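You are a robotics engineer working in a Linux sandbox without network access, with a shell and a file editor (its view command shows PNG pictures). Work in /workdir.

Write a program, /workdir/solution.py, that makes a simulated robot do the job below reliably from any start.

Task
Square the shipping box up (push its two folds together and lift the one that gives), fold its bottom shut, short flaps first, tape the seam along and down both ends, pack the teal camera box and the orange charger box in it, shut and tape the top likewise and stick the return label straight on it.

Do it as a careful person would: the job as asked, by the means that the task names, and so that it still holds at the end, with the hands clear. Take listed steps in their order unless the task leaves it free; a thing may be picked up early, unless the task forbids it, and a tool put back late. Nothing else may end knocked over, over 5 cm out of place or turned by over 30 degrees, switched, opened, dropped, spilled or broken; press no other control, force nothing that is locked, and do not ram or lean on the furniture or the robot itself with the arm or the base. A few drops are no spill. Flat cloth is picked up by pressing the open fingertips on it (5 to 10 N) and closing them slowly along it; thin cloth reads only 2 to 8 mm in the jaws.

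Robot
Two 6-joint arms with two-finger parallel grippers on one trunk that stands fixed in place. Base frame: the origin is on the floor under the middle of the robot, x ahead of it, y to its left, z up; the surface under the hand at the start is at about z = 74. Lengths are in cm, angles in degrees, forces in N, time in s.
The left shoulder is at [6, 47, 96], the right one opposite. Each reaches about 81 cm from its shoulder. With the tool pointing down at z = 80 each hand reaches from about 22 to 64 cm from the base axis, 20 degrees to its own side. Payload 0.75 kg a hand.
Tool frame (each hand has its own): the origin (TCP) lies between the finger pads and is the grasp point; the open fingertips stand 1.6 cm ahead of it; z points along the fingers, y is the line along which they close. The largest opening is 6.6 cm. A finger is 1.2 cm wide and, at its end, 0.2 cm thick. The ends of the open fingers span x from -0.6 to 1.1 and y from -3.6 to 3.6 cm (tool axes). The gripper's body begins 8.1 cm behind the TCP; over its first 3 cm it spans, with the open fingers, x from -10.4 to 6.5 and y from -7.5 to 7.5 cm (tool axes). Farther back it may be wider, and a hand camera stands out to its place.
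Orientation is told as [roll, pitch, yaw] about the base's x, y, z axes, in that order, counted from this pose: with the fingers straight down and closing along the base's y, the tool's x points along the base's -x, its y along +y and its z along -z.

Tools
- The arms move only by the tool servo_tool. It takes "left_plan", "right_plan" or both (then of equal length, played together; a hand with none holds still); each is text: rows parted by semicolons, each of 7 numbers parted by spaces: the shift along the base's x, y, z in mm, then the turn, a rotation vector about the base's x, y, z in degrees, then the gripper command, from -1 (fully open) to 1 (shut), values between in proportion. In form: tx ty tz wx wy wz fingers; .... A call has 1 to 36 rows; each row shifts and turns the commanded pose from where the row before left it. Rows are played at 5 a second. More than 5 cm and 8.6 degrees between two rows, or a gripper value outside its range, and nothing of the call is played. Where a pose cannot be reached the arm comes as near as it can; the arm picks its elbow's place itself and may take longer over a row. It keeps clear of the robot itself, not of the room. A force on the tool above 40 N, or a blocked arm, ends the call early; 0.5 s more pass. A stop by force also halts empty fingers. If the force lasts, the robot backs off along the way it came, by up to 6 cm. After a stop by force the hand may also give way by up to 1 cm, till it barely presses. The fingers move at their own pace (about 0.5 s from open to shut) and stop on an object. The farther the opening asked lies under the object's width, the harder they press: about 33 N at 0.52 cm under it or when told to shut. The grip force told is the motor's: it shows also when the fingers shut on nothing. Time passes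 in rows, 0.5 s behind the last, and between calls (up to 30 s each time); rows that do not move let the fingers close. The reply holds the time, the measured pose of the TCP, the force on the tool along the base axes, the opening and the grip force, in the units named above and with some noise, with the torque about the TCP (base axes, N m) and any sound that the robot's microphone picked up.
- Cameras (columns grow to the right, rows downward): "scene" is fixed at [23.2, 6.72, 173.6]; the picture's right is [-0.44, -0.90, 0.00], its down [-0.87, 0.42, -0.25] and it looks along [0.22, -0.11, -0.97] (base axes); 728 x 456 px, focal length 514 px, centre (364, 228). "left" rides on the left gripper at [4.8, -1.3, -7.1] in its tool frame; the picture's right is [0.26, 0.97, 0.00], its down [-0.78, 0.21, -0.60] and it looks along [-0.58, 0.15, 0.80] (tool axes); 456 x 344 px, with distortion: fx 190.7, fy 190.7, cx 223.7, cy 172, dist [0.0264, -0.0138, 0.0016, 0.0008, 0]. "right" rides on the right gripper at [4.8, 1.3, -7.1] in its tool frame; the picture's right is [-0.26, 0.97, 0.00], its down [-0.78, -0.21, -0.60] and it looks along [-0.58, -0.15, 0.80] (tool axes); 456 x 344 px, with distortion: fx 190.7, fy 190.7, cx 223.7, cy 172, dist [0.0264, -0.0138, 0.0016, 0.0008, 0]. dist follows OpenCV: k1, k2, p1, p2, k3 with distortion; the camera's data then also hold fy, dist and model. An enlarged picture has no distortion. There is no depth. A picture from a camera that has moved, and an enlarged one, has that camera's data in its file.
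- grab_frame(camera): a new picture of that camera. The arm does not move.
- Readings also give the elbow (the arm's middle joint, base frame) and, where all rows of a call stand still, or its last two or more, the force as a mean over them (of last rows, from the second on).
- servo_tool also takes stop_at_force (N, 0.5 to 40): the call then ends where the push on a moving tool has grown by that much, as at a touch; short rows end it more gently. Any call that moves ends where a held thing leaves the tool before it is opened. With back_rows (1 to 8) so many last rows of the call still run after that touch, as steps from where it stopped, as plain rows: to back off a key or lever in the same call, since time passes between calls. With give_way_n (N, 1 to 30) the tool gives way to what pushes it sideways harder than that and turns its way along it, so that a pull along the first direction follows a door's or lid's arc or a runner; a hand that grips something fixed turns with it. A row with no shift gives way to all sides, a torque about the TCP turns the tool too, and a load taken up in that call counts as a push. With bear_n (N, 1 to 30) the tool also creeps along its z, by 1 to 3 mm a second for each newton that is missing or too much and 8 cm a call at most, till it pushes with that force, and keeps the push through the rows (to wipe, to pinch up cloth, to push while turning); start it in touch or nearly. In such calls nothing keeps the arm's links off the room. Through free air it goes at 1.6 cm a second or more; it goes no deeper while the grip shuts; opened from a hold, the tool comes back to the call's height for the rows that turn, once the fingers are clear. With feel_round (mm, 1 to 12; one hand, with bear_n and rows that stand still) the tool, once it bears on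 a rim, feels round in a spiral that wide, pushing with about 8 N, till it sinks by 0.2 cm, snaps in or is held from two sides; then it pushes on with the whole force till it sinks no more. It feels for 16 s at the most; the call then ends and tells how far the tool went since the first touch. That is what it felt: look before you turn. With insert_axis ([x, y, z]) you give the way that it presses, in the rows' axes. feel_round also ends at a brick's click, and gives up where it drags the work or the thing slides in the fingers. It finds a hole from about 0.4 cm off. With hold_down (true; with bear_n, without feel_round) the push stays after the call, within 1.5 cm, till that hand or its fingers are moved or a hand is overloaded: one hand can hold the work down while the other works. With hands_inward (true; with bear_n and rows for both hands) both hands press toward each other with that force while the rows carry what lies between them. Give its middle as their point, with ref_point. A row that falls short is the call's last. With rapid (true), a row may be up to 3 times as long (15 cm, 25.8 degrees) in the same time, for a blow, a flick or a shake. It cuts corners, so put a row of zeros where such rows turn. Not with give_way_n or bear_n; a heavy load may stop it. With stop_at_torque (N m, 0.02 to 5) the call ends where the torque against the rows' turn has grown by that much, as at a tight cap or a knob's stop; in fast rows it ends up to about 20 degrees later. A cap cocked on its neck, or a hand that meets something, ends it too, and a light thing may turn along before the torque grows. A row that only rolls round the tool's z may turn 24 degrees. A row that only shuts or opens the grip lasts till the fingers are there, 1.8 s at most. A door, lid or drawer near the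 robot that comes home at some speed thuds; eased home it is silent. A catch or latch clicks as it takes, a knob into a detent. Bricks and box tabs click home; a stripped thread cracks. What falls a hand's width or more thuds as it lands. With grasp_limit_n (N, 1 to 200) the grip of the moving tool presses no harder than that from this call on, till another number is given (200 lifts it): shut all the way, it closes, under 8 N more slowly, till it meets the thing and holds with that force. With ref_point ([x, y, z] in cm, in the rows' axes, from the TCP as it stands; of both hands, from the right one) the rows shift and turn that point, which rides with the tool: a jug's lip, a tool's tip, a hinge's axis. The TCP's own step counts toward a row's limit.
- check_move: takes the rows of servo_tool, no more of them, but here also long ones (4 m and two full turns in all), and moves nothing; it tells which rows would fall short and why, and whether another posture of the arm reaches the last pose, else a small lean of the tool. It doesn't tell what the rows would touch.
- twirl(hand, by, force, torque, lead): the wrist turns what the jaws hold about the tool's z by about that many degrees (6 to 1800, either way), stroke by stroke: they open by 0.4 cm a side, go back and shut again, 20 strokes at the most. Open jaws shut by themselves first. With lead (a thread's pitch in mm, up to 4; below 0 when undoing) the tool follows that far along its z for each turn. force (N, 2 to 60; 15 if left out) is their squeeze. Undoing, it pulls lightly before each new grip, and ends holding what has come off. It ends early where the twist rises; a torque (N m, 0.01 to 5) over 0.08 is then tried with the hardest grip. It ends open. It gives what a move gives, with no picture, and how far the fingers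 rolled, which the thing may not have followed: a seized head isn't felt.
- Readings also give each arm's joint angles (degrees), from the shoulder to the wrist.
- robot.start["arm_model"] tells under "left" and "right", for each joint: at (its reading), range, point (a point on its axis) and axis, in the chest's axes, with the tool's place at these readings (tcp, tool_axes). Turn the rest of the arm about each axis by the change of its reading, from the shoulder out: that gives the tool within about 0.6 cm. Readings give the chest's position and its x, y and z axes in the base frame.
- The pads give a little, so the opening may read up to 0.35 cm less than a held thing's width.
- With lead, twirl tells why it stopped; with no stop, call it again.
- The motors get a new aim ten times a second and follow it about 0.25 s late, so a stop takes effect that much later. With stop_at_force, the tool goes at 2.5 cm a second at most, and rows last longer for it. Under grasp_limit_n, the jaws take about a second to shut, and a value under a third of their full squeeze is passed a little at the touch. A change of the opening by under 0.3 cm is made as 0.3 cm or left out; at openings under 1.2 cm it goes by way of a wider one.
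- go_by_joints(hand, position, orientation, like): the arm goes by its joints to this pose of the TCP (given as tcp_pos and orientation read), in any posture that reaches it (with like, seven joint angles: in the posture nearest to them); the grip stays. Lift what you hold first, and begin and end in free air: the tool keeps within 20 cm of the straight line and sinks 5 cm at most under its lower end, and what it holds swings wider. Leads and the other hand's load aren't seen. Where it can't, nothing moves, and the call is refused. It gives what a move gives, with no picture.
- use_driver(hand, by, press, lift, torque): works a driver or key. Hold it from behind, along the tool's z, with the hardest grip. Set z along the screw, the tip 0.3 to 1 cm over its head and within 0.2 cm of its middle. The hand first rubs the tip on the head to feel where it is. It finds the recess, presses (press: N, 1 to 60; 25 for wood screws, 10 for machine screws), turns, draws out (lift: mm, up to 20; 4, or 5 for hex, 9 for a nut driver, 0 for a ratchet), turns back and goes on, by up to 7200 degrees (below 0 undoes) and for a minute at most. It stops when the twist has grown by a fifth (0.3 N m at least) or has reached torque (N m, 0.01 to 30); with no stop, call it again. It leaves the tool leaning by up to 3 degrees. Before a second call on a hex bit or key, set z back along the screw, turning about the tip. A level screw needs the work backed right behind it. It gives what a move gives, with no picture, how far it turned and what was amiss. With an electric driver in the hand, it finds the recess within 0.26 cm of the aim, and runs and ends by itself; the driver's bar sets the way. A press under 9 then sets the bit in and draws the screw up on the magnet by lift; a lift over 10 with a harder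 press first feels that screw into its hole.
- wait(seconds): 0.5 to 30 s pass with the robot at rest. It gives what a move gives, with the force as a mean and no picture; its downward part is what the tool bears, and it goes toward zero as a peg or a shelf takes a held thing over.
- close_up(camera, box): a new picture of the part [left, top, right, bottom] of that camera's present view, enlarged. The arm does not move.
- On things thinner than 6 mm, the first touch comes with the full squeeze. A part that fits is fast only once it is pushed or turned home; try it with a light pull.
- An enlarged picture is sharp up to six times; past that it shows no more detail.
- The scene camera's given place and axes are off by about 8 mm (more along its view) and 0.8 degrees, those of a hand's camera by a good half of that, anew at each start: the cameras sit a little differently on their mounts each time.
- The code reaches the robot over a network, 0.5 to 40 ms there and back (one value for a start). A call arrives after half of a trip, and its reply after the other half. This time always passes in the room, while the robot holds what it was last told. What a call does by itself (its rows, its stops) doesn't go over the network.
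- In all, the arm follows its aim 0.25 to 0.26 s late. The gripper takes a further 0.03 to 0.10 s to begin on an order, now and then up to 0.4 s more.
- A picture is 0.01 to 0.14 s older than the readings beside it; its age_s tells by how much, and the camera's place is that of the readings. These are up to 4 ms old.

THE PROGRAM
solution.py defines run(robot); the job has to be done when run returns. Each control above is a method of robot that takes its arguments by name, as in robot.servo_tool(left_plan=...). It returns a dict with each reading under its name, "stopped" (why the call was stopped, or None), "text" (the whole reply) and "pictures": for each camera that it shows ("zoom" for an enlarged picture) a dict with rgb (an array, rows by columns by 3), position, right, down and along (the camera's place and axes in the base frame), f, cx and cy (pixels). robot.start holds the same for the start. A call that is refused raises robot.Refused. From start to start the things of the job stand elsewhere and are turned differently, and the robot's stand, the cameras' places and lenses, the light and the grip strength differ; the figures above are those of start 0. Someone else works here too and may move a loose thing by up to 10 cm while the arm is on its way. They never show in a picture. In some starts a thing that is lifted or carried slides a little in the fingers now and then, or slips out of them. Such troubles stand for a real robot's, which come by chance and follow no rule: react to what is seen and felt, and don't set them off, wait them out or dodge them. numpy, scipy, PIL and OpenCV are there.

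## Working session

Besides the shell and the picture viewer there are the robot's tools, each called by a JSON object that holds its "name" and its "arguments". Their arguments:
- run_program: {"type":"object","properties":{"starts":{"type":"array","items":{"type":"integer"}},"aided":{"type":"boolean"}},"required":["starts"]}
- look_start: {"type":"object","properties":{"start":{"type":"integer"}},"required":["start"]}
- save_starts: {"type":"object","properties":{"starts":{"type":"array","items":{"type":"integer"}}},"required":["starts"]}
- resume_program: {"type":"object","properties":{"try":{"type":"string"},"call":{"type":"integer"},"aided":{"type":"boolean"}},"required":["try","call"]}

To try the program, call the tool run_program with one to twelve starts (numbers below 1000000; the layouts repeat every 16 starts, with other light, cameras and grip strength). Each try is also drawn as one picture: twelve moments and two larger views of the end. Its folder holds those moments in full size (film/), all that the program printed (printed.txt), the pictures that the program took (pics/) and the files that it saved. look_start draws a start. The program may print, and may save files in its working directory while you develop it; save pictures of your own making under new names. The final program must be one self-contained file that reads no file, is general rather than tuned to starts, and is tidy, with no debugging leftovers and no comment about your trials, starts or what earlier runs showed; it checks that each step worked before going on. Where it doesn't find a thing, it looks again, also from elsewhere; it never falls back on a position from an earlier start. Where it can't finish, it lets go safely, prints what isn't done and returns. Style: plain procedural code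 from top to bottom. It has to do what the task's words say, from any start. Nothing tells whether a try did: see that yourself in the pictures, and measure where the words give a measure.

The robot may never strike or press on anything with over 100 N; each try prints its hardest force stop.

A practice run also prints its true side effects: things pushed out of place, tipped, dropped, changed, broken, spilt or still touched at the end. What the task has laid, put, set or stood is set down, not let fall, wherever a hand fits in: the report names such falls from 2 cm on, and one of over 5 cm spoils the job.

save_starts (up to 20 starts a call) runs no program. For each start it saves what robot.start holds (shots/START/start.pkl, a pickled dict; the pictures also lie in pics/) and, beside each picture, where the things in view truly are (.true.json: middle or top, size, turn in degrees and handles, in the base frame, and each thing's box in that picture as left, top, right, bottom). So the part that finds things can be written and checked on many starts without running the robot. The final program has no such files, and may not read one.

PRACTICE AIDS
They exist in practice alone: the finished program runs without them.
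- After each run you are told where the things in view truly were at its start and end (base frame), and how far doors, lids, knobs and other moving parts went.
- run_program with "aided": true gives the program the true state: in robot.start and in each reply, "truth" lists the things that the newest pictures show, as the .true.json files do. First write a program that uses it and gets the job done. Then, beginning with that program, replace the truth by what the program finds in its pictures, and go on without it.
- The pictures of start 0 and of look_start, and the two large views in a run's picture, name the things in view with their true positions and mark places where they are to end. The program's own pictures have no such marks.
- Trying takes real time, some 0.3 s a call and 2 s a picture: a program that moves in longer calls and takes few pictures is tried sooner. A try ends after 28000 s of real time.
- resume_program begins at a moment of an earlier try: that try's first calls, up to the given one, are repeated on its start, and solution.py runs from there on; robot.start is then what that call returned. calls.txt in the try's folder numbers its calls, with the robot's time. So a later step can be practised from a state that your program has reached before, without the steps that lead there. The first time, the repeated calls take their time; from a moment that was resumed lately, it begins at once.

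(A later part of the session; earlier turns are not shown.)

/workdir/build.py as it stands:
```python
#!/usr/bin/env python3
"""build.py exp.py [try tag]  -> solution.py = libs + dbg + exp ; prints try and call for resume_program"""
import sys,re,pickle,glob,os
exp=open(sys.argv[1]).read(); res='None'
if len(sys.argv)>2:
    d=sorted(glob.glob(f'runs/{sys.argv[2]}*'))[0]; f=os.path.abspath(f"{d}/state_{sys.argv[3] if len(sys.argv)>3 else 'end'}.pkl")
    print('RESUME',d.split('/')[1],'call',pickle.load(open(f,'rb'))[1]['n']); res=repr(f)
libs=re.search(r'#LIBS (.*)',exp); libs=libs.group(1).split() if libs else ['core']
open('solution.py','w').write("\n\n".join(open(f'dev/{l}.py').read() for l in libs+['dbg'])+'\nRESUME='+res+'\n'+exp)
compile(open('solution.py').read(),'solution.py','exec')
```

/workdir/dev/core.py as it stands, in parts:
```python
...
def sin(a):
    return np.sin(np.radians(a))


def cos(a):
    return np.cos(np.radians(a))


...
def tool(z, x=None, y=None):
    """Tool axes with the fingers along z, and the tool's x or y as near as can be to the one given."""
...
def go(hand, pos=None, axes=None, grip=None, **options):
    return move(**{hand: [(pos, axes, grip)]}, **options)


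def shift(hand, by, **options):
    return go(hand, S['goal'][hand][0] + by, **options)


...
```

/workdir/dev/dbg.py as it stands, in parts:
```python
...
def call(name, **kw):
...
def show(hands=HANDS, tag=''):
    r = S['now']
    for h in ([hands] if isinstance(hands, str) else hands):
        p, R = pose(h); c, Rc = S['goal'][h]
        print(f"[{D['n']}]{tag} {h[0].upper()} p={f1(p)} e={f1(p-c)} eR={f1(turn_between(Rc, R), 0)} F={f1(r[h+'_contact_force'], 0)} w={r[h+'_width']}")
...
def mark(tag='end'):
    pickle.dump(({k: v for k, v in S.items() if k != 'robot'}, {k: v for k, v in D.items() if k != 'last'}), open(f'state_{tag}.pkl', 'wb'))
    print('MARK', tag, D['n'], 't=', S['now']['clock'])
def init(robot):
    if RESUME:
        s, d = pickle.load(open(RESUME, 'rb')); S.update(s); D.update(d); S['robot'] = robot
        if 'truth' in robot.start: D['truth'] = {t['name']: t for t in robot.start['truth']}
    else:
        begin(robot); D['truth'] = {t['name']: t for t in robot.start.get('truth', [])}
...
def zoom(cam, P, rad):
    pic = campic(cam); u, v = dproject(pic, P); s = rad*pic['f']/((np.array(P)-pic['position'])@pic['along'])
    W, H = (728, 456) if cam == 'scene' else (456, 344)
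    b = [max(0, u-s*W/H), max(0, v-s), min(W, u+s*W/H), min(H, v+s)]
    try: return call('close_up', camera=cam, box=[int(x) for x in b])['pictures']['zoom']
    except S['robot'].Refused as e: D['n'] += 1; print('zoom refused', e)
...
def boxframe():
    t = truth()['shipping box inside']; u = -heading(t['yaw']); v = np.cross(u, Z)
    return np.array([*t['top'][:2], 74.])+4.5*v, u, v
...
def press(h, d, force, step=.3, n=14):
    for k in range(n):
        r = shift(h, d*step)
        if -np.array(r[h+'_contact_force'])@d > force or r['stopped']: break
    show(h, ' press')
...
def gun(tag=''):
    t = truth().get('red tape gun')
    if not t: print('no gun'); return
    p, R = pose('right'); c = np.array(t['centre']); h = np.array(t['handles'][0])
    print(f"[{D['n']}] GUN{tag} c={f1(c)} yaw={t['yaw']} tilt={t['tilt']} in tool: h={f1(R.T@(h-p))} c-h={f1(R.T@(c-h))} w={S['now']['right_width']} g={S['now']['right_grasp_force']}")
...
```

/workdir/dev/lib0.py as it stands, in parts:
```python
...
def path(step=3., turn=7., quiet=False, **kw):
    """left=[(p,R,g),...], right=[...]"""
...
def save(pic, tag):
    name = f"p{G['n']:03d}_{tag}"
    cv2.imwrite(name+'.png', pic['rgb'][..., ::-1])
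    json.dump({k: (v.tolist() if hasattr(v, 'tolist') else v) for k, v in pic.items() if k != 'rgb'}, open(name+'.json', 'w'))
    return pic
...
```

{"name": "resume_program", "arguments": {"try": "025_start3", "call": 16, "aided": true}}

```text
start 3: the program ran to its end; ended at 47 s after 21 calls; force stops 0; side effects: tape gun is still touched; picture: runs/026_start3/film.png
truly, at the start (base frame, cm): shipping box middle [41.5, 0.0, 74.2], turned -70.0 degrees; teal camera box middle [47.2, 26.9, 76.1], turned -158.0 degrees; shipping box inside top [37.3, -1.5, 82.3], turned -70.0 degrees; orange charger box middle [33.0, 24.6, 75.7], turned 14.0 degrees; return label middle [61.4, 30.5, 81.5], turned -112.0 degrees; shipping box left bottom flap middle [32.3, -0.1, 74.8], turned to 0.0 degrees (shut 90.0, open 0.0); shipping box front bottom flap middle [32.9, -3.1, 74.2], turned to 0.0 degrees (shut 90.0, open 0.0); shipping box left wall middle [40.5, 2.8, 74.8], turned to 2.0 degrees (shut 90.0, open 0.0); shipping box back bottom flap middle [38.3, -18.2, 75.1], turned to 0.0 degrees (shut 90.0, open 0.0); shipping box back wall middle [46.9, -15.1, 75.1], turned to 178.0 degrees (shut 90.0, open 0.0); shipping box left top flap middle [48.7, 5.8, 74.8], turned to 0.0 degrees (shut 90.0, open 0.0); shipping box front top flap middle [50.1, 3.0, 74.2], turned to 0.0 degrees (shut 90.0, open 0.0); shipping box back top flap middle [55.5, -12.0, 75.1], turned to 0.0 degrees (shut 90.0, open 0.0); label feeder middle [63.8, 29.5, 77.7], turned -112.0 degrees
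truly, at the end (base frame, cm): shipping box middle [41.5, 0.0, 74.2], turned -70.0 degrees; teal camera box middle [47.2, 26.9, 76.1], turned -158.0 degrees; shipping box inside top [37.3, -1.5, 82.3], turned -70.0 degrees; orange charger box middle [33.0, 24.6, 75.7], turned 14.0 degrees; return label middle [61.4, 30.5, 81.5], turned -112.0 degrees; shipping box left bottom flap middle [32.3, -0.1, 74.8], turned to 0.0 degrees (shut 90.0, open 0.0); shipping box left wall middle [40.5, 2.8, 74.8], turned to 2.0 degrees (shut 90.0, open 0.0); shipping box front bottom flap middle [32.9, -3.1, 74.2], turned to 0.1 degrees (shut 90.0, open 0.0); red tape gun middle [46.4, -24.8, 94.7], turned 122.0 degrees; shipping box left top flap middle [48.7, 5.8, 74.8], turned to 0.0 degrees (shut 90.0, open 0.0); shipping box front top flap middle [50.1, 3.0, 74.2], turned to 0.0 degrees (shut 90.0, open 0.0); shipping box back bottom flap middle [38.3, -18.2, 75.1], turned to 0.0 degrees (shut 90.0, open 0.0); shipping box back wall middle [46.9, -15.1, 75.1], turned to 178.0 degrees (shut 90.0, open 0.0); shipping box right bottom flap middle [39.7, -20.9, 74.5], turned to 0.0 degrees (shut 90.0, open 0.0); shipping box back top flap middle [55.5, -12.0, 75.1], turned to 0.0 degrees (shut 90.0, open 0.0); shipping box leaflet middle [77.7, -13.2, 87.3], turned -90.0 degrees
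truly, parts that move: shipping box left bottom flap turns from 90 (shut) to 0 (open) degrees: 0 at the start, 0 to 0 on the way, 0 at the end; shipping box front bottom flap turns from 90 (shut) to 0 (open) degrees: 0 at the start, 0 to 0.1 on the way, 0.1 at the end; shipping box left wall turns from 90 (shut) to 0 (open) degrees: 2 at the start, 2 to 2 on the way, 2 at the end; shipping box back bottom flap turns from 90 (shut) to 0 (open) degrees: 0 at the start, 0 to 0 on the way, 0 at the end; shipping box back wall turns from 90 (shut) to 0 (open) degrees: 178 at the start, 178 to 178 on the way, 178 at the end; shipping box left top flap turns from 90 (shut) to 0 (open) degrees: 0 at the start, 0 to 0 on the way, 0 at the end; shipping box front top flap turns from 90 (shut) to 0 (open) degrees: 0 at the start, 0 to 0 on the way, 0 at the end; shipping box back top flap turns from 90 (shut) to 0 (open) degrees: 0 at the start, 0 to 0 on the way, 0 at the end
```

```bash
cd /workdir && ./l 026 260; ./m 026 3 1
```

```text
== 026_start3
[17] GUN c=41.3 -9.8 92.9 yaw=121.0 tilt=94 in tool: h=-0.7 -0.8 3.4 c-h=0.7 0.7 9.5 w=2.17 g=29.3
[17] R p=43.4 -15.7 104.2 e=0.2 -0.1 -0.3 eR=-0 -0 -0 F=-10 -6 -6 w=2.17
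  touch right 7 43.41 -15.42 102.48 7 1 10
[27] GUN c=41.1 -9.2 91.5 yaw=119.0 tilt=93 in tool: h=-0.6 -0.8 3.5 c-h=0.7 0.9 9.4 w=2.17 g=29.6
[29] R p=44.5 -18.9 102.3 e=-0.0 0.4 0.3 eR=1 0 0 F=11 7 5 w=2.18
[29] T c=41.5 0.0 74.2 yaw=-70 tilt=0 wK=178 wL=2
[29] GUN c=42.0 -12.5 91.4 yaw=119.0 tilt=93 in tool: h=-0.6 -0.7 3.5 c-h=0.7 1.0 9.4 w=2.18 g=29.4
[30] R p=45.9 -22.7 102.3 e=-0.0 0.3 0.2 eR=1 0 0 F=12 5 4 w=2.18
[30] T c=41.5 0.0 74.6 yaw=-70 tilt=2 wK=178 wL=2
[30] GUN c=43.4 -16.4 91.3 yaw=119.0 tilt=93 in tool: h=-0.5 -0.8 3.5 c-h=0.7 1.0 9.4 w=2.18 g=29.7
[32] R p=47.3 -26.7 102.2 e=0.0 0.1 0.1 eR=0 -0 0 F=-12 -2 -3 w=2.18
[32] T c=41.5 0.0 74.6 yaw=-70 tilt=2 wK=178 wL=2
[32] GUN c=44.8 -20.5 91.2 yaw=120.0 tilt=93 in tool: h=-0.5 -0.7 3.4 c-h=0.7 1.0 9.5 w=2.18 g=29.7
[33] R p=48.6 -30.6 102.1 e=0.0 -0.1 0.0 eR=-0 0 0 F=-13 -2 -5 w=2.17
[33] T c=41.5 0.0 74.6 yaw=-70 tilt=2 wK=178 wL=2
[33] GUN c=46.1 -24.5 91.1 yaw=122.0 tilt=94 in tool: h=-0.5 -0.6 3.4 c-h=0.7 0.9 9.4 w=2.17 g=30.6
MARK rolled 34 t= 46.0
[35] R p=48.7 -30.8 105.7 e=0.1 -0.2 -0.4 eR=-1 0 -0 F=-12 -2 -9 w=2.17
[35] T c=41.5 0.0 74.2 yaw=-70 tilt=0 wK=178 wL=2
MARK end 37 t= 47.4
```

View /workdir/pics/m.png

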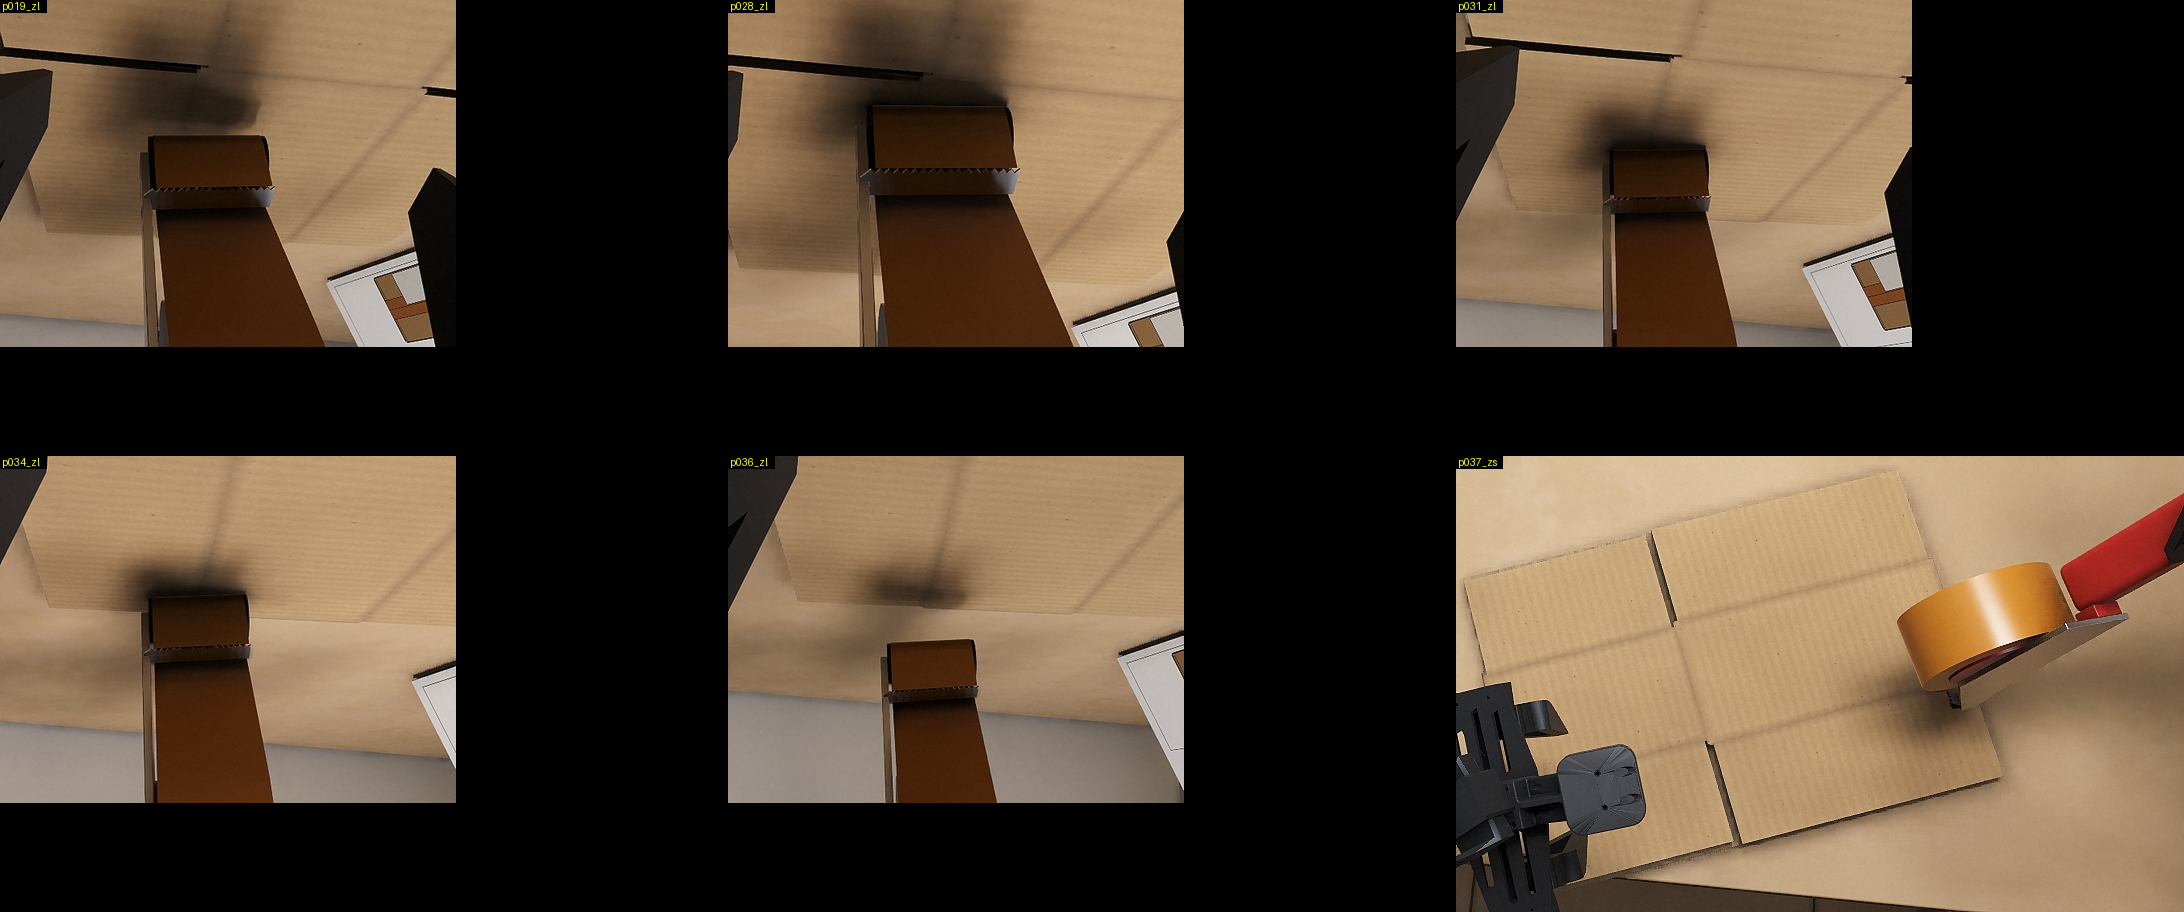

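```bash
cd /workdir && cat > mont.py <<'E'
import sys,os
from PIL import Image,ImageDraw
out,cols,h=sys.argv[1],int(sys.argv[2]),float(sys.argv[3]); h=int(344*h) if h<5 else int(h)
ims=[]
for f in sys.argv[4:]:
    i=Image.open(f).convert('RGB'); i=i.resize((int(i.width*h/i.height),h),Image.LANCZOS)
    if f.endswith(('_zl.png','_zr.png','_l.png','_r.png')) and os.environ.get('FLIP','1')=='1': i=i.rotate(180)
    d=ImageDraw.Draw(i); t=os.path.basename(f)[:-4]; t=(f.split('/')[-2].split('start')[-1]+' '+t) if os.environ.get('ST') else t
    d.rectangle([0,0,6*len(t)+2,11],fill=0); d.text((1,0),t,fill=(255,255,0)); ims.append(i)
rows=[ims[i:i+cols] for i in range(0,len(ims),cols)]
M=Image.new('RGB',(max(sum(i.width for i in r) for r in rows),h*len(rows)))
for y,r in enumerate(rows):
    x=0
    for i in r: M.paste(i,(x,y*h)); x+=i.width
M.save(out)
E
cat > dev/e10.py <<'E'
def exp(robot):
    init(robot)
    c,u,v=boxframe(); m=-u
    Rg=lambda psi: tool(-m*cos(psi)-Z*sin(psi),y=-m*sin(psi)+Z*cos(psi))
    ROL=np.array([-.3,-4.,25.9])
    at=lambda P,psi:(P-Rg(psi)@ROL,Rg(psi))
    P=c-u*6-v*3+Z*(1.25+1.3)
    press('right',-Z,20,step=.4,n=7); gun()
    call('wait',seconds=2); zoom('left',P+Z*2,5)
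    shift('right',m*5,step=.5); show('right'); gun(); zoom('left',P+m*3+Z*2,6)
    shift('right',Z*4); gun()
    go('right',*at(P+m*10+Z*3,85),twist=3); gun(); show('right')
    press('right',-Z,18,step=.4,n=12); gun(); zoom('left',P+m*10+Z*2,6)
    shift('right',m*5,step=.5); show('right'); gun(); zoom('left',P+m*13+Z*2,7)
    mark()
E
python3 build.py dev/e10.py 026 27 && python3 dry.py 3 | grep -v "no gun"
```

```text
RESUME 026_start3 call 27
MARK end 55 t= 23.499999999999975

dry t= 23
```

```bash
cd /workdir && cut -c1-110 runs/026_start3/calls.txt | sed -n '1,3p;15,19p;26,29p'
```

```text
1 0.8 s go_by_joints
2 1.7 s go_by_joints
3 2.9 s servo_tool
15 30.2 s servo_tool
16 30.2 s close_up
17 32.8 s servo_tool
18 34.7 s go_by_joints
19 34.8 s close_up
26 39.9 s servo_tool
27 40.6 s servo_tool
28 40.7 s close_up
29 42.0 s servo_tool
```

{"name": "resume_program", "arguments": {"try": "026_start3", "call": 27, "aided": true}}

```text
start 3: the program ran to its end; ended at 66 s after 28 calls; force stops 0; side effects: tape gun is still touched; picture: runs/027_start3/film.png
truly, at the start (base frame, cm): shipping box middle [41.5, 0.0, 74.2], turned -70.0 degrees; teal camera box middle [47.2, 26.9, 76.1], turned -158.0 degrees; shipping box inside top [37.3, -1.5, 82.3], turned -70.0 degrees; orange charger box middle [33.0, 24.6, 75.7], turned 14.0 degrees; return label middle [61.4, 30.5, 81.5], turned -112.0 degrees; shipping box left bottom flap middle [32.3, -0.1, 74.8], turned to 0.0 degrees (shut 90.0, open 0.0); shipping box front bottom flap middle [32.9, -3.1, 74.2], turned to 0.0 degrees (shut 90.0, open 0.0); shipping box left wall middle [40.5, 2.8, 74.8], turned to 2.0 degrees (shut 90.0, open 0.0); shipping box back bottom flap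 middle [38.3, -18.2, 75.1], turned to 0.0 degrees (shut 90.0, open 0.0); shipping box back wall middle [46.9, -15.1, 75.1], turned to 178.0 degrees (shut 90.0, open 0.0); shipping box left top flap middle [48.7, 5.8, 74.8], turned to 0.0 degrees (shut 90.0, open 0.0); shipping box front top flap middle [50.1, 3.0, 74.2], turned to 0.0 degrees (shut 90.0, open 0.0); shipping box back top flap middle [55.5, -12.0, 75.1], turned to 0.0 degrees (shut 90.0, open 0.0); label feeder middle [63.8, 29.5, 77.7], turned -112.0 degrees
truly, at the end (base frame, cm): shipping box middle [41.5, 0.0, 74.6], turned -70.0 degrees; teal camera box middle [47.2, 26.9, 76.1], turned -158.0 degrees; shipping box inside top [37.4, -1.8, 82.7], turned -70.0 degrees; orange charger box middle [33.0, 24.6, 75.7], turned 14.0 degrees; return label middle [61.4, 30.5, 81.5], turned -112.0 degrees; shipping box left bottom flap middle [32.3, -0.2, 75.3], turned to 0.2 degrees (shut 90.0, open 0.0); shipping box left wall middle [40.5, 2.8, 75.3], turned to 2.0 degrees (shut 90.0, open 0.0); shipping box front bottom flap middle [32.9, -3.1, 74.6], turned to 0.1 degrees (shut 90.0, open 0.0); red tape gun middle [46.1, -18.6, 89.3], turned -72.0 degrees; shipping box left top flap middle [48.7, 5.7, 75.3], turned to 0.0 degrees (shut 90.0, open 0.0); shipping box front top flap middle [50.1, 3.0, 74.6], turned to 0.0 degrees (shut 90.0, open 0.0); shipping box back bottom flap middle [38.3, -18.2, 74.9], turned to 0.0 degrees (shut 90.0, open 0.0); shipping box back wall middle [46.9, -15.1, 74.9], turned to 178.0 degrees (shut 90.0, open 0.0); shipping box back top flap middle [55.5, -12.0, 74.9], turned to 0.0 degrees (shut 90.0, open 0.0); shipping box leaflet middle [77.7, -13.2, 87.3], turned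 -90.0 degrees; label feeder middle [63.8, 29.5, 77.7], turned -112.0 degrees
truly, parts that move: shipping box left bottom flap turns from 90 (shut) to 0 (open) degrees: 0 at the start, 0 to 0.2 on the way, 0.2 at the end; shipping box front bottom flap turns from 90 (shut) to 0 (open) degrees: 0 at the start, 0 to 0.1 on the way, 0.1 at the end; shipping box left wall turns from 90 (shut) to 0 (open) degrees: 2 at the start, 2 to 2 on the way, 2 at the end; shipping box back bottom flap turns from 90 (shut) to 0 (open) degrees: 0 at the start, 0 to 0 on the way, 0 at the end; shipping box back wall turns from 90 (shut) to 0 (open) degrees: 178 at the start, 178 to 178 on the way, 178 at the end; shipping box left top flap turns from 90 (shut) to 0 (open) degrees: 0 at the start, 0 to 0 on the way, 0 at the end; shipping box front top flap turns from 90 (shut) to 0 (open) degrees: 0 at the start, 0 to 0 on the way, 0 at the end; shipping box back top flap turns from 90 (shut) to 0 (open) degrees: 0 at the start, 0 to 0 on the way, 0 at the end
```

```bash
cd /workdir && ./l 027 260; ./m 027 4 .75
```

```text
== 027_start3
[34] press R p=43.4 -15.2 100.8 e=0.2 0.4 1.6 eR=3 -1 -1 F=7 3 18 w=2.32
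[34] GUN c=40.9 -7.6 91.0 yaw=113.0 tilt=90 in tool: h=-0.5 -0.5 3.3 c-h=0.6 2.0 9.3 w=2.32 g=29.9
[37] R p=44.5 -19.2 100.9 e=-0.4 1.0 1.6 eR=2 -0 0 F=5 5 11 w=2.34
[37] GUN c=41.8 -11.7 91.0 yaw=114.0 tilt=90 in tool: h=-0.4 -0.5 3.3 c-h=0.6 2.0 9.3 w=2.34 g=29.8
[39] GUN c=43.1 -14.5 92.1 yaw=114.0 tilt=91 in tool: h=-0.8 -0.8 3.4 c-h=0.3 0.7 9.4 w=2.17 g=30.7
[40] GUN c=43.9 -12.5 93.4 yaw=-39.0 tilt=89 in tool: h=-1.3 -0.4 2.6 c-h=-0.2 0.8 9.5 w=2.17 g=30.1
[40] R p=43.1 -14.3 105.4 e=-0.2 0.2 -0.3 eR=-0 0 -0 F=-14 -12 -10 w=2.17
[52] press R p=43.0 -14.3 101.9 e=-0.3 0.2 1.0 eR=0 -1 0 F=2 2 7 w=2.23
[52] GUN c=44.1 -13.3 89.8 yaw=-67.0 tilt=90 in tool: h=-1.3 -0.5 2.6 c-h=0.2 0.0 9.5 w=2.23 g=30.0
[54] R p=45.0 -19.0 101.3 e=0.0 0.2 0.4 eR=0 -1 0 F=11 8 8 w=2.28
[54] GUN c=46.1 -18.6 89.3 yaw=-72.0 tilt=90 in tool: h=-1.2 -0.5 2.5 c-h=0.2 -0.4 9.5 w=2.28 g=29.7
MARK end 55 t= 66.3
```

View /workdir/pics/m.png

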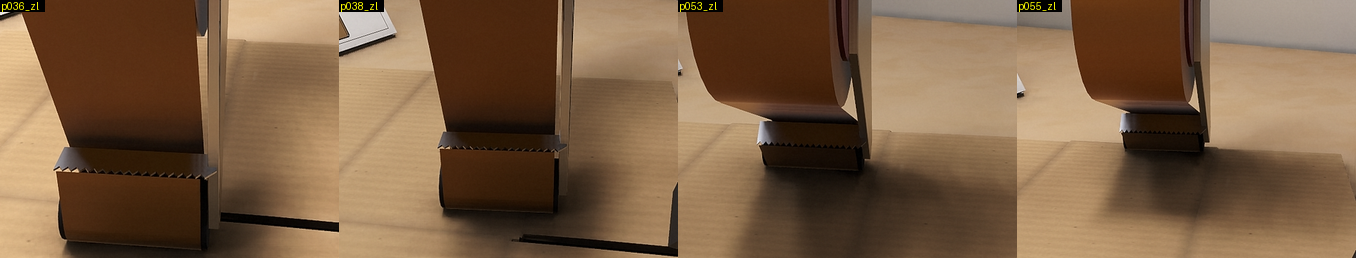

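```bash
cd /workdir; ls; cat dev/core.py
```

```text
build.py
dev
dry.py
l
m
mont.py
pics
runs
shots
solution.py
start0
import math

import cv2
import numpy as np
from scipy import ndimage, optimize
from scipy.spatial.transform import Rotation

HANDS = ('left', 'right')
SIDE = {'left': 1, 'right': -1}
X, Y, Z = np.eye(3)
DOWN = np.diag([-1., 1., -1.])
OPEN, SHUT = -1., 1.
TIP = 1.6                                   # fingertips ahead of the TCP
UPPER, FORE, WRIST, CRANK = 30.585, 30., 20., 11.23
LOWEST = np.array([-175, -104, 2, -175, -105, -175.])
HIGHEST = np.array([175, 70, 178, 175, 126, 175.])
FRICTION = np.array([.2, .48, .48, .2, .24, .2])     # degrees that a moving joint trails its aim
SAG = np.array([0, .02, .012, .02, .02, 0])          # degrees per cm of lever under gravity
S = {}                                      # what the program knows at the moment


# ---------------------------------------------------------------- geometry

def sin(a):
    return np.sin(np.radians(a))


def cos(a):
    return np.cos(np.radians(a))


def unit(v):
    return np.array(v, float) / np.linalg.norm(v)


def wrap(a, period=360.):
    return (a + period / 2) % period - period / 2


def heading(a):
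    return np.array([cos(a), sin(a), 0.])


def bearing(v):
    return math.degrees(math.atan2(v[1], v[0]))


def turn(axis, degrees):
    x, y, z = unit(axis)
    k = np.array([[0, -z, y], [z, 0, -x], [-y, x, 0]])
    return np.eye(3) + sin(degrees) * k + (1 - cos(degrees)) * k @ k


def turn_between(a, b):
    return Rotation.from_matrix(b @ a.T).as_rotvec(degrees=True)


def tool(z, x=None, y=None):
    """Tool axes with the fingers along z, and the tool's x or y as near as can be to the one given."""
    z = unit(z)
    if x is None:
        x = np.cross(y, z)
    x = unit(x - z * (np.array(x) @ z))
    return np.column_stack([x, np.cross(z, x), z])


def at_tip(point, axes):
    return np.array(point, float) - TIP * axes[:, 2]


def gap(width):
    return 1 - 2 * width / 6.6


# ---------------------------------------------------------------- arms

def chain(hand, q):
    """Joint points, joint axes, TCP and tool axes at these joint angles."""
    s = SIDE[hand]
    shoulder = S['shoulder'][hand]
    m = turn(Z, -s * q[0])
    axes = [-s * Z, m[:, 1], m[:, 1]]
    elbow = shoulder + UPPER * m @ [sin(q[1] + CRANK), 0, cos(q[1] + CRANK)]
    m = m @ turn(Y, q[1] + q[2])
    axes.append(-s * m[:, 2])
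    wrist = elbow + FORE * m[:, 2]
    m = m @ turn(Z, -s * q[3])
    axes.append(m[:, 1])
    m = m @ turn(Y, q[4])
    axes.append(-s * m[:, 2])
    m = m @ turn(Z, -s * q[5])
    return np.array([shoulder, shoulder, elbow, wrist, wrist, wrist]), np.array(axes), wrist + WRIST * m[:, 2], m


def solve(hand, pos, axes, near=None):
    """Joint angles for a pose: the posture nearest to near, else both postures; None where it is out of reach."""
    s = SIDE[hand]
    d = pos - WRIST * axes[:, 2] - S['shoulder'][hand]
    reach = np.linalg.norm(d)
    if reach > UPPER + FORE - .1:
        return None
    slope = math.degrees(math.acos(d[2] / reach))
    q1 = slope - CRANK - math.degrees(math.acos((UPPER ** 2 + reach ** 2 - FORE ** 2) / (2 * UPPER * reach)))
    q2 = slope - q1 + math.degrees(math.acos((FORE ** 2 + reach ** 2 - UPPER ** 2) / (2 * FORE * reach)))
    m = (turn(Z, bearing(d)) @ turn(Y, q1 + q2)).T @ axes
    q3, q4, q5 = -s * bearing(m[:, 2]), math.degrees(math.acos(np.clip(m[2, 2], -1, 1))), -s * bearing([-m[2, 0], m[2, 1]])
    both = np.array([[-s * bearing(d), q1, q2, q3, q4, q5], [-s * bearing(d), q1, q2, wrap(q3 + 180), -q4, wrap(q5 + 180)]])
    if near is None:
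        return both
    both = near + wrap(both - near)
    return both[np.abs(both - near).sum(1).argmin()]


def slack(q):
    """How many degrees the joints stay from their ends."""
    return -99. if q is None else min((q - LOWEST).min(), (HIGHEST - q).min(), q[2] - 14)


def between(a, b, part):
    return a[0] + (b[0] - a[0]) * part, Rotation.from_rotvec(turn_between(a[1], b[1]) * part, degrees=True).as_matrix() @ a[1]


def trace(hand, poses, q):
    """The least slack of the joints on the way through these poses, beginning in posture q."""
    least = slack(q)
    for a, b in zip(poses, poses[1:]):
        count = 1 + int(max(np.linalg.norm(b[0] - a[0]) / 3, np.linalg.norm(turn_between(a[1], b[1])) / 8))
        for k in range(count):
            q, last = solve(hand, *between(a, b, (k + 1) / count), q), q
            if q is None:
                return -99.
            least = min(least, slack(q), 45 - np.abs(q - last).max())
    return least


def posture(hand, poses):
    """The posture at the first of these poses from which the arm gets through them best, and its slack."""
    both = solve(hand, *poses[0][:2])
    if both is None:
        return None, -99.
    slacks = [trace(hand, poses, q) for q in both]
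    best = np.argmax([min(least, 12) - .01 * np.abs(q - S['joints'][hand]).sum() for q, least in zip(both, slacks)])
    return both[best], slacks[best]


def leaning(hand, tip, axes):
    """These tool axes, leant toward the shoulder as far as it takes to bring the fingertips to tip."""
    about = np.cross(tip - S['shoulder'][hand], Z)
    for angle in range(0, 70, 2):
        leant = turn(about, angle) @ axes
        if posture(hand, [(at_tip(tip, leant), leant)])[1] > 3:
            return leant
    return axes


def joints(hand):
    return np.delete(np.array(S['now'][hand + '_joint angles'], float), 2)


def pose(hand):
    """The TCP and the tool axes as they are read."""
    now = S['now']
    return (np.array(now[hand + '_tcp_pos'], float),
            Rotation.from_euler('xyz', now[hand + '_orientation'], degrees=True).as_matrix() @ DOWN)


def call(name, **arguments):
    reply = getattr(S['robot'], name)(**arguments)
    if 'left_tcp_pos' in reply:
        S['now'] = reply
    return reply


def aim_for(hand, pos, axes):
    """The command that brings a soft arm to this pose: ahead by the joints' friction, above by their sag."""
    last = S['joints'][hand]
    q = solve(hand, pos, axes, last)
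    if q is None:
        return pos, axes
    S['joints'][hand] = q
    S['lead'][hand] = np.clip(S['lead'][hand] + 3 * (q - last), -FRICTION, FRICTION)
    points, joint_axes, tcp, _ = chain(hand, q)
    lever = -np.cross(joint_axes, tcp - points)[:, 2]
    return chain(hand, q + S['lead'][hand] - SAG * lever)[2:]


def resync(hand):
    """After a stop the commanded pose is the one that is read."""
    S['aim'][hand] = S['goal'][hand] = pose(hand)
    S['joints'][hand] = joints(hand)
    S['lead'][hand] = np.zeros(6)


def row_to(hand, pos, axes, grip):
    aim = aim_for(hand, pos, axes)
    shift, twist = aim[0] - S['aim'][hand][0], turn_between(S['aim'][hand][1], aim[1])
    part = min(1., 4.95 / max(np.linalg.norm(shift), 1e-9), 8.5 / max(np.linalg.norm(twist), 1e-9))
    S['aim'][hand] = (S['aim'][hand][0] + part * shift,
                      Rotation.from_rotvec(part * twist, degrees=True).as_matrix() @ S['aim'][hand][1])
    S['goal'][hand], S['grip'][hand] = (pos, axes), grip
    return ' '.join('%.3f' % v for v in (*(10 * part * shift), *(part * twist), grip))


def move(step=3.5, twist=7., left=None, right=None, **options):
    """Take one hand or both through lists of (TCP, axes, grip); what is None or left out stays as it is."""
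    ways = {hand: way for hand, way in zip(HANDS, (left, right)) if way}
    last = {hand: (*S['goal'][hand], S['grip'][hand]) for hand in ways}
    rows = []
    for i in range(max(len(way) for way in ways.values())):
        ends, count = {}, 1
        for hand, way in ways.items():
            given = (*way[min(i, len(way) - 1)], None, None)
            ends[hand] = [old if new is None else new for old, new in zip(last[hand], given)]
            count = max(count, np.linalg.norm(ends[hand][0] - last[hand][0]) / step,
                        np.linalg.norm(turn_between(last[hand][1], ends[hand][1])) / twist)
        count = math.ceil(count - 1e-6)
        for k in range(1, count + 1):
            rows.append({hand: (*between(last[hand], end, k / count), end[2]) for hand, end in ends.items()})
        last = ends
    for first in range(0, len(rows), 36):
        reply = call('servo_tool', **{hand + '_plan': ';'.join(row_to(hand, *row[hand]) for row in rows[first:first + 36])
                                      for hand in ways}, **options)
        if reply['stopped'] or 'out of reach' in reply['text']:
            for hand in ways:
                resync(hand)
            break
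    return reply


def go(hand, pos=None, axes=None, grip=None, **options):
    return move(**{hand: [(pos, axes, grip)]}, **options)


def shift(hand, by, **options):
    return go(hand, S['goal'][hand][0] + by, **options)


def set_grip(hand, grip, rows=3, **options):
    return move(**{hand: [(None, None, grip)] * rows}, **options)


def swing(hand, pos, axes, then=()):
    """Go by the joints, in free air, into the posture that suits the poses that follow."""
    q = posture(hand, [(pos, axes), *then])[0]
    S['joints'][hand], S['lead'][hand] = q, np.zeros(6)
    aim = aim_for(hand, pos, axes)
    reply = call('go_by_joints', hand=hand, position=aim[0].tolist(), like=np.insert(q, 2, 0).tolist(),
                 orientation=Rotation.from_matrix(aim[1] @ DOWN).as_euler('xyz', degrees=True).tolist())
    S['aim'][hand], S['goal'][hand] = aim, (pos, axes)
    if reply['stopped']:
        resync(hand)
    return reply


def begin(robot):
    start = robot.start
    S.update(robot=robot, now=start, aim={}, goal={}, joints={}, lead={}, grip=dict.fromkeys(HANDS, OPEN))
    S['shoulder'] = {hand: np.array(start['chest position']) + start['arm_model'][hand]['point'][1] for hand in HANDS}
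    S['scene'] = start['pictures']['scene']
    for hand in HANDS:
        resync(hand)
```

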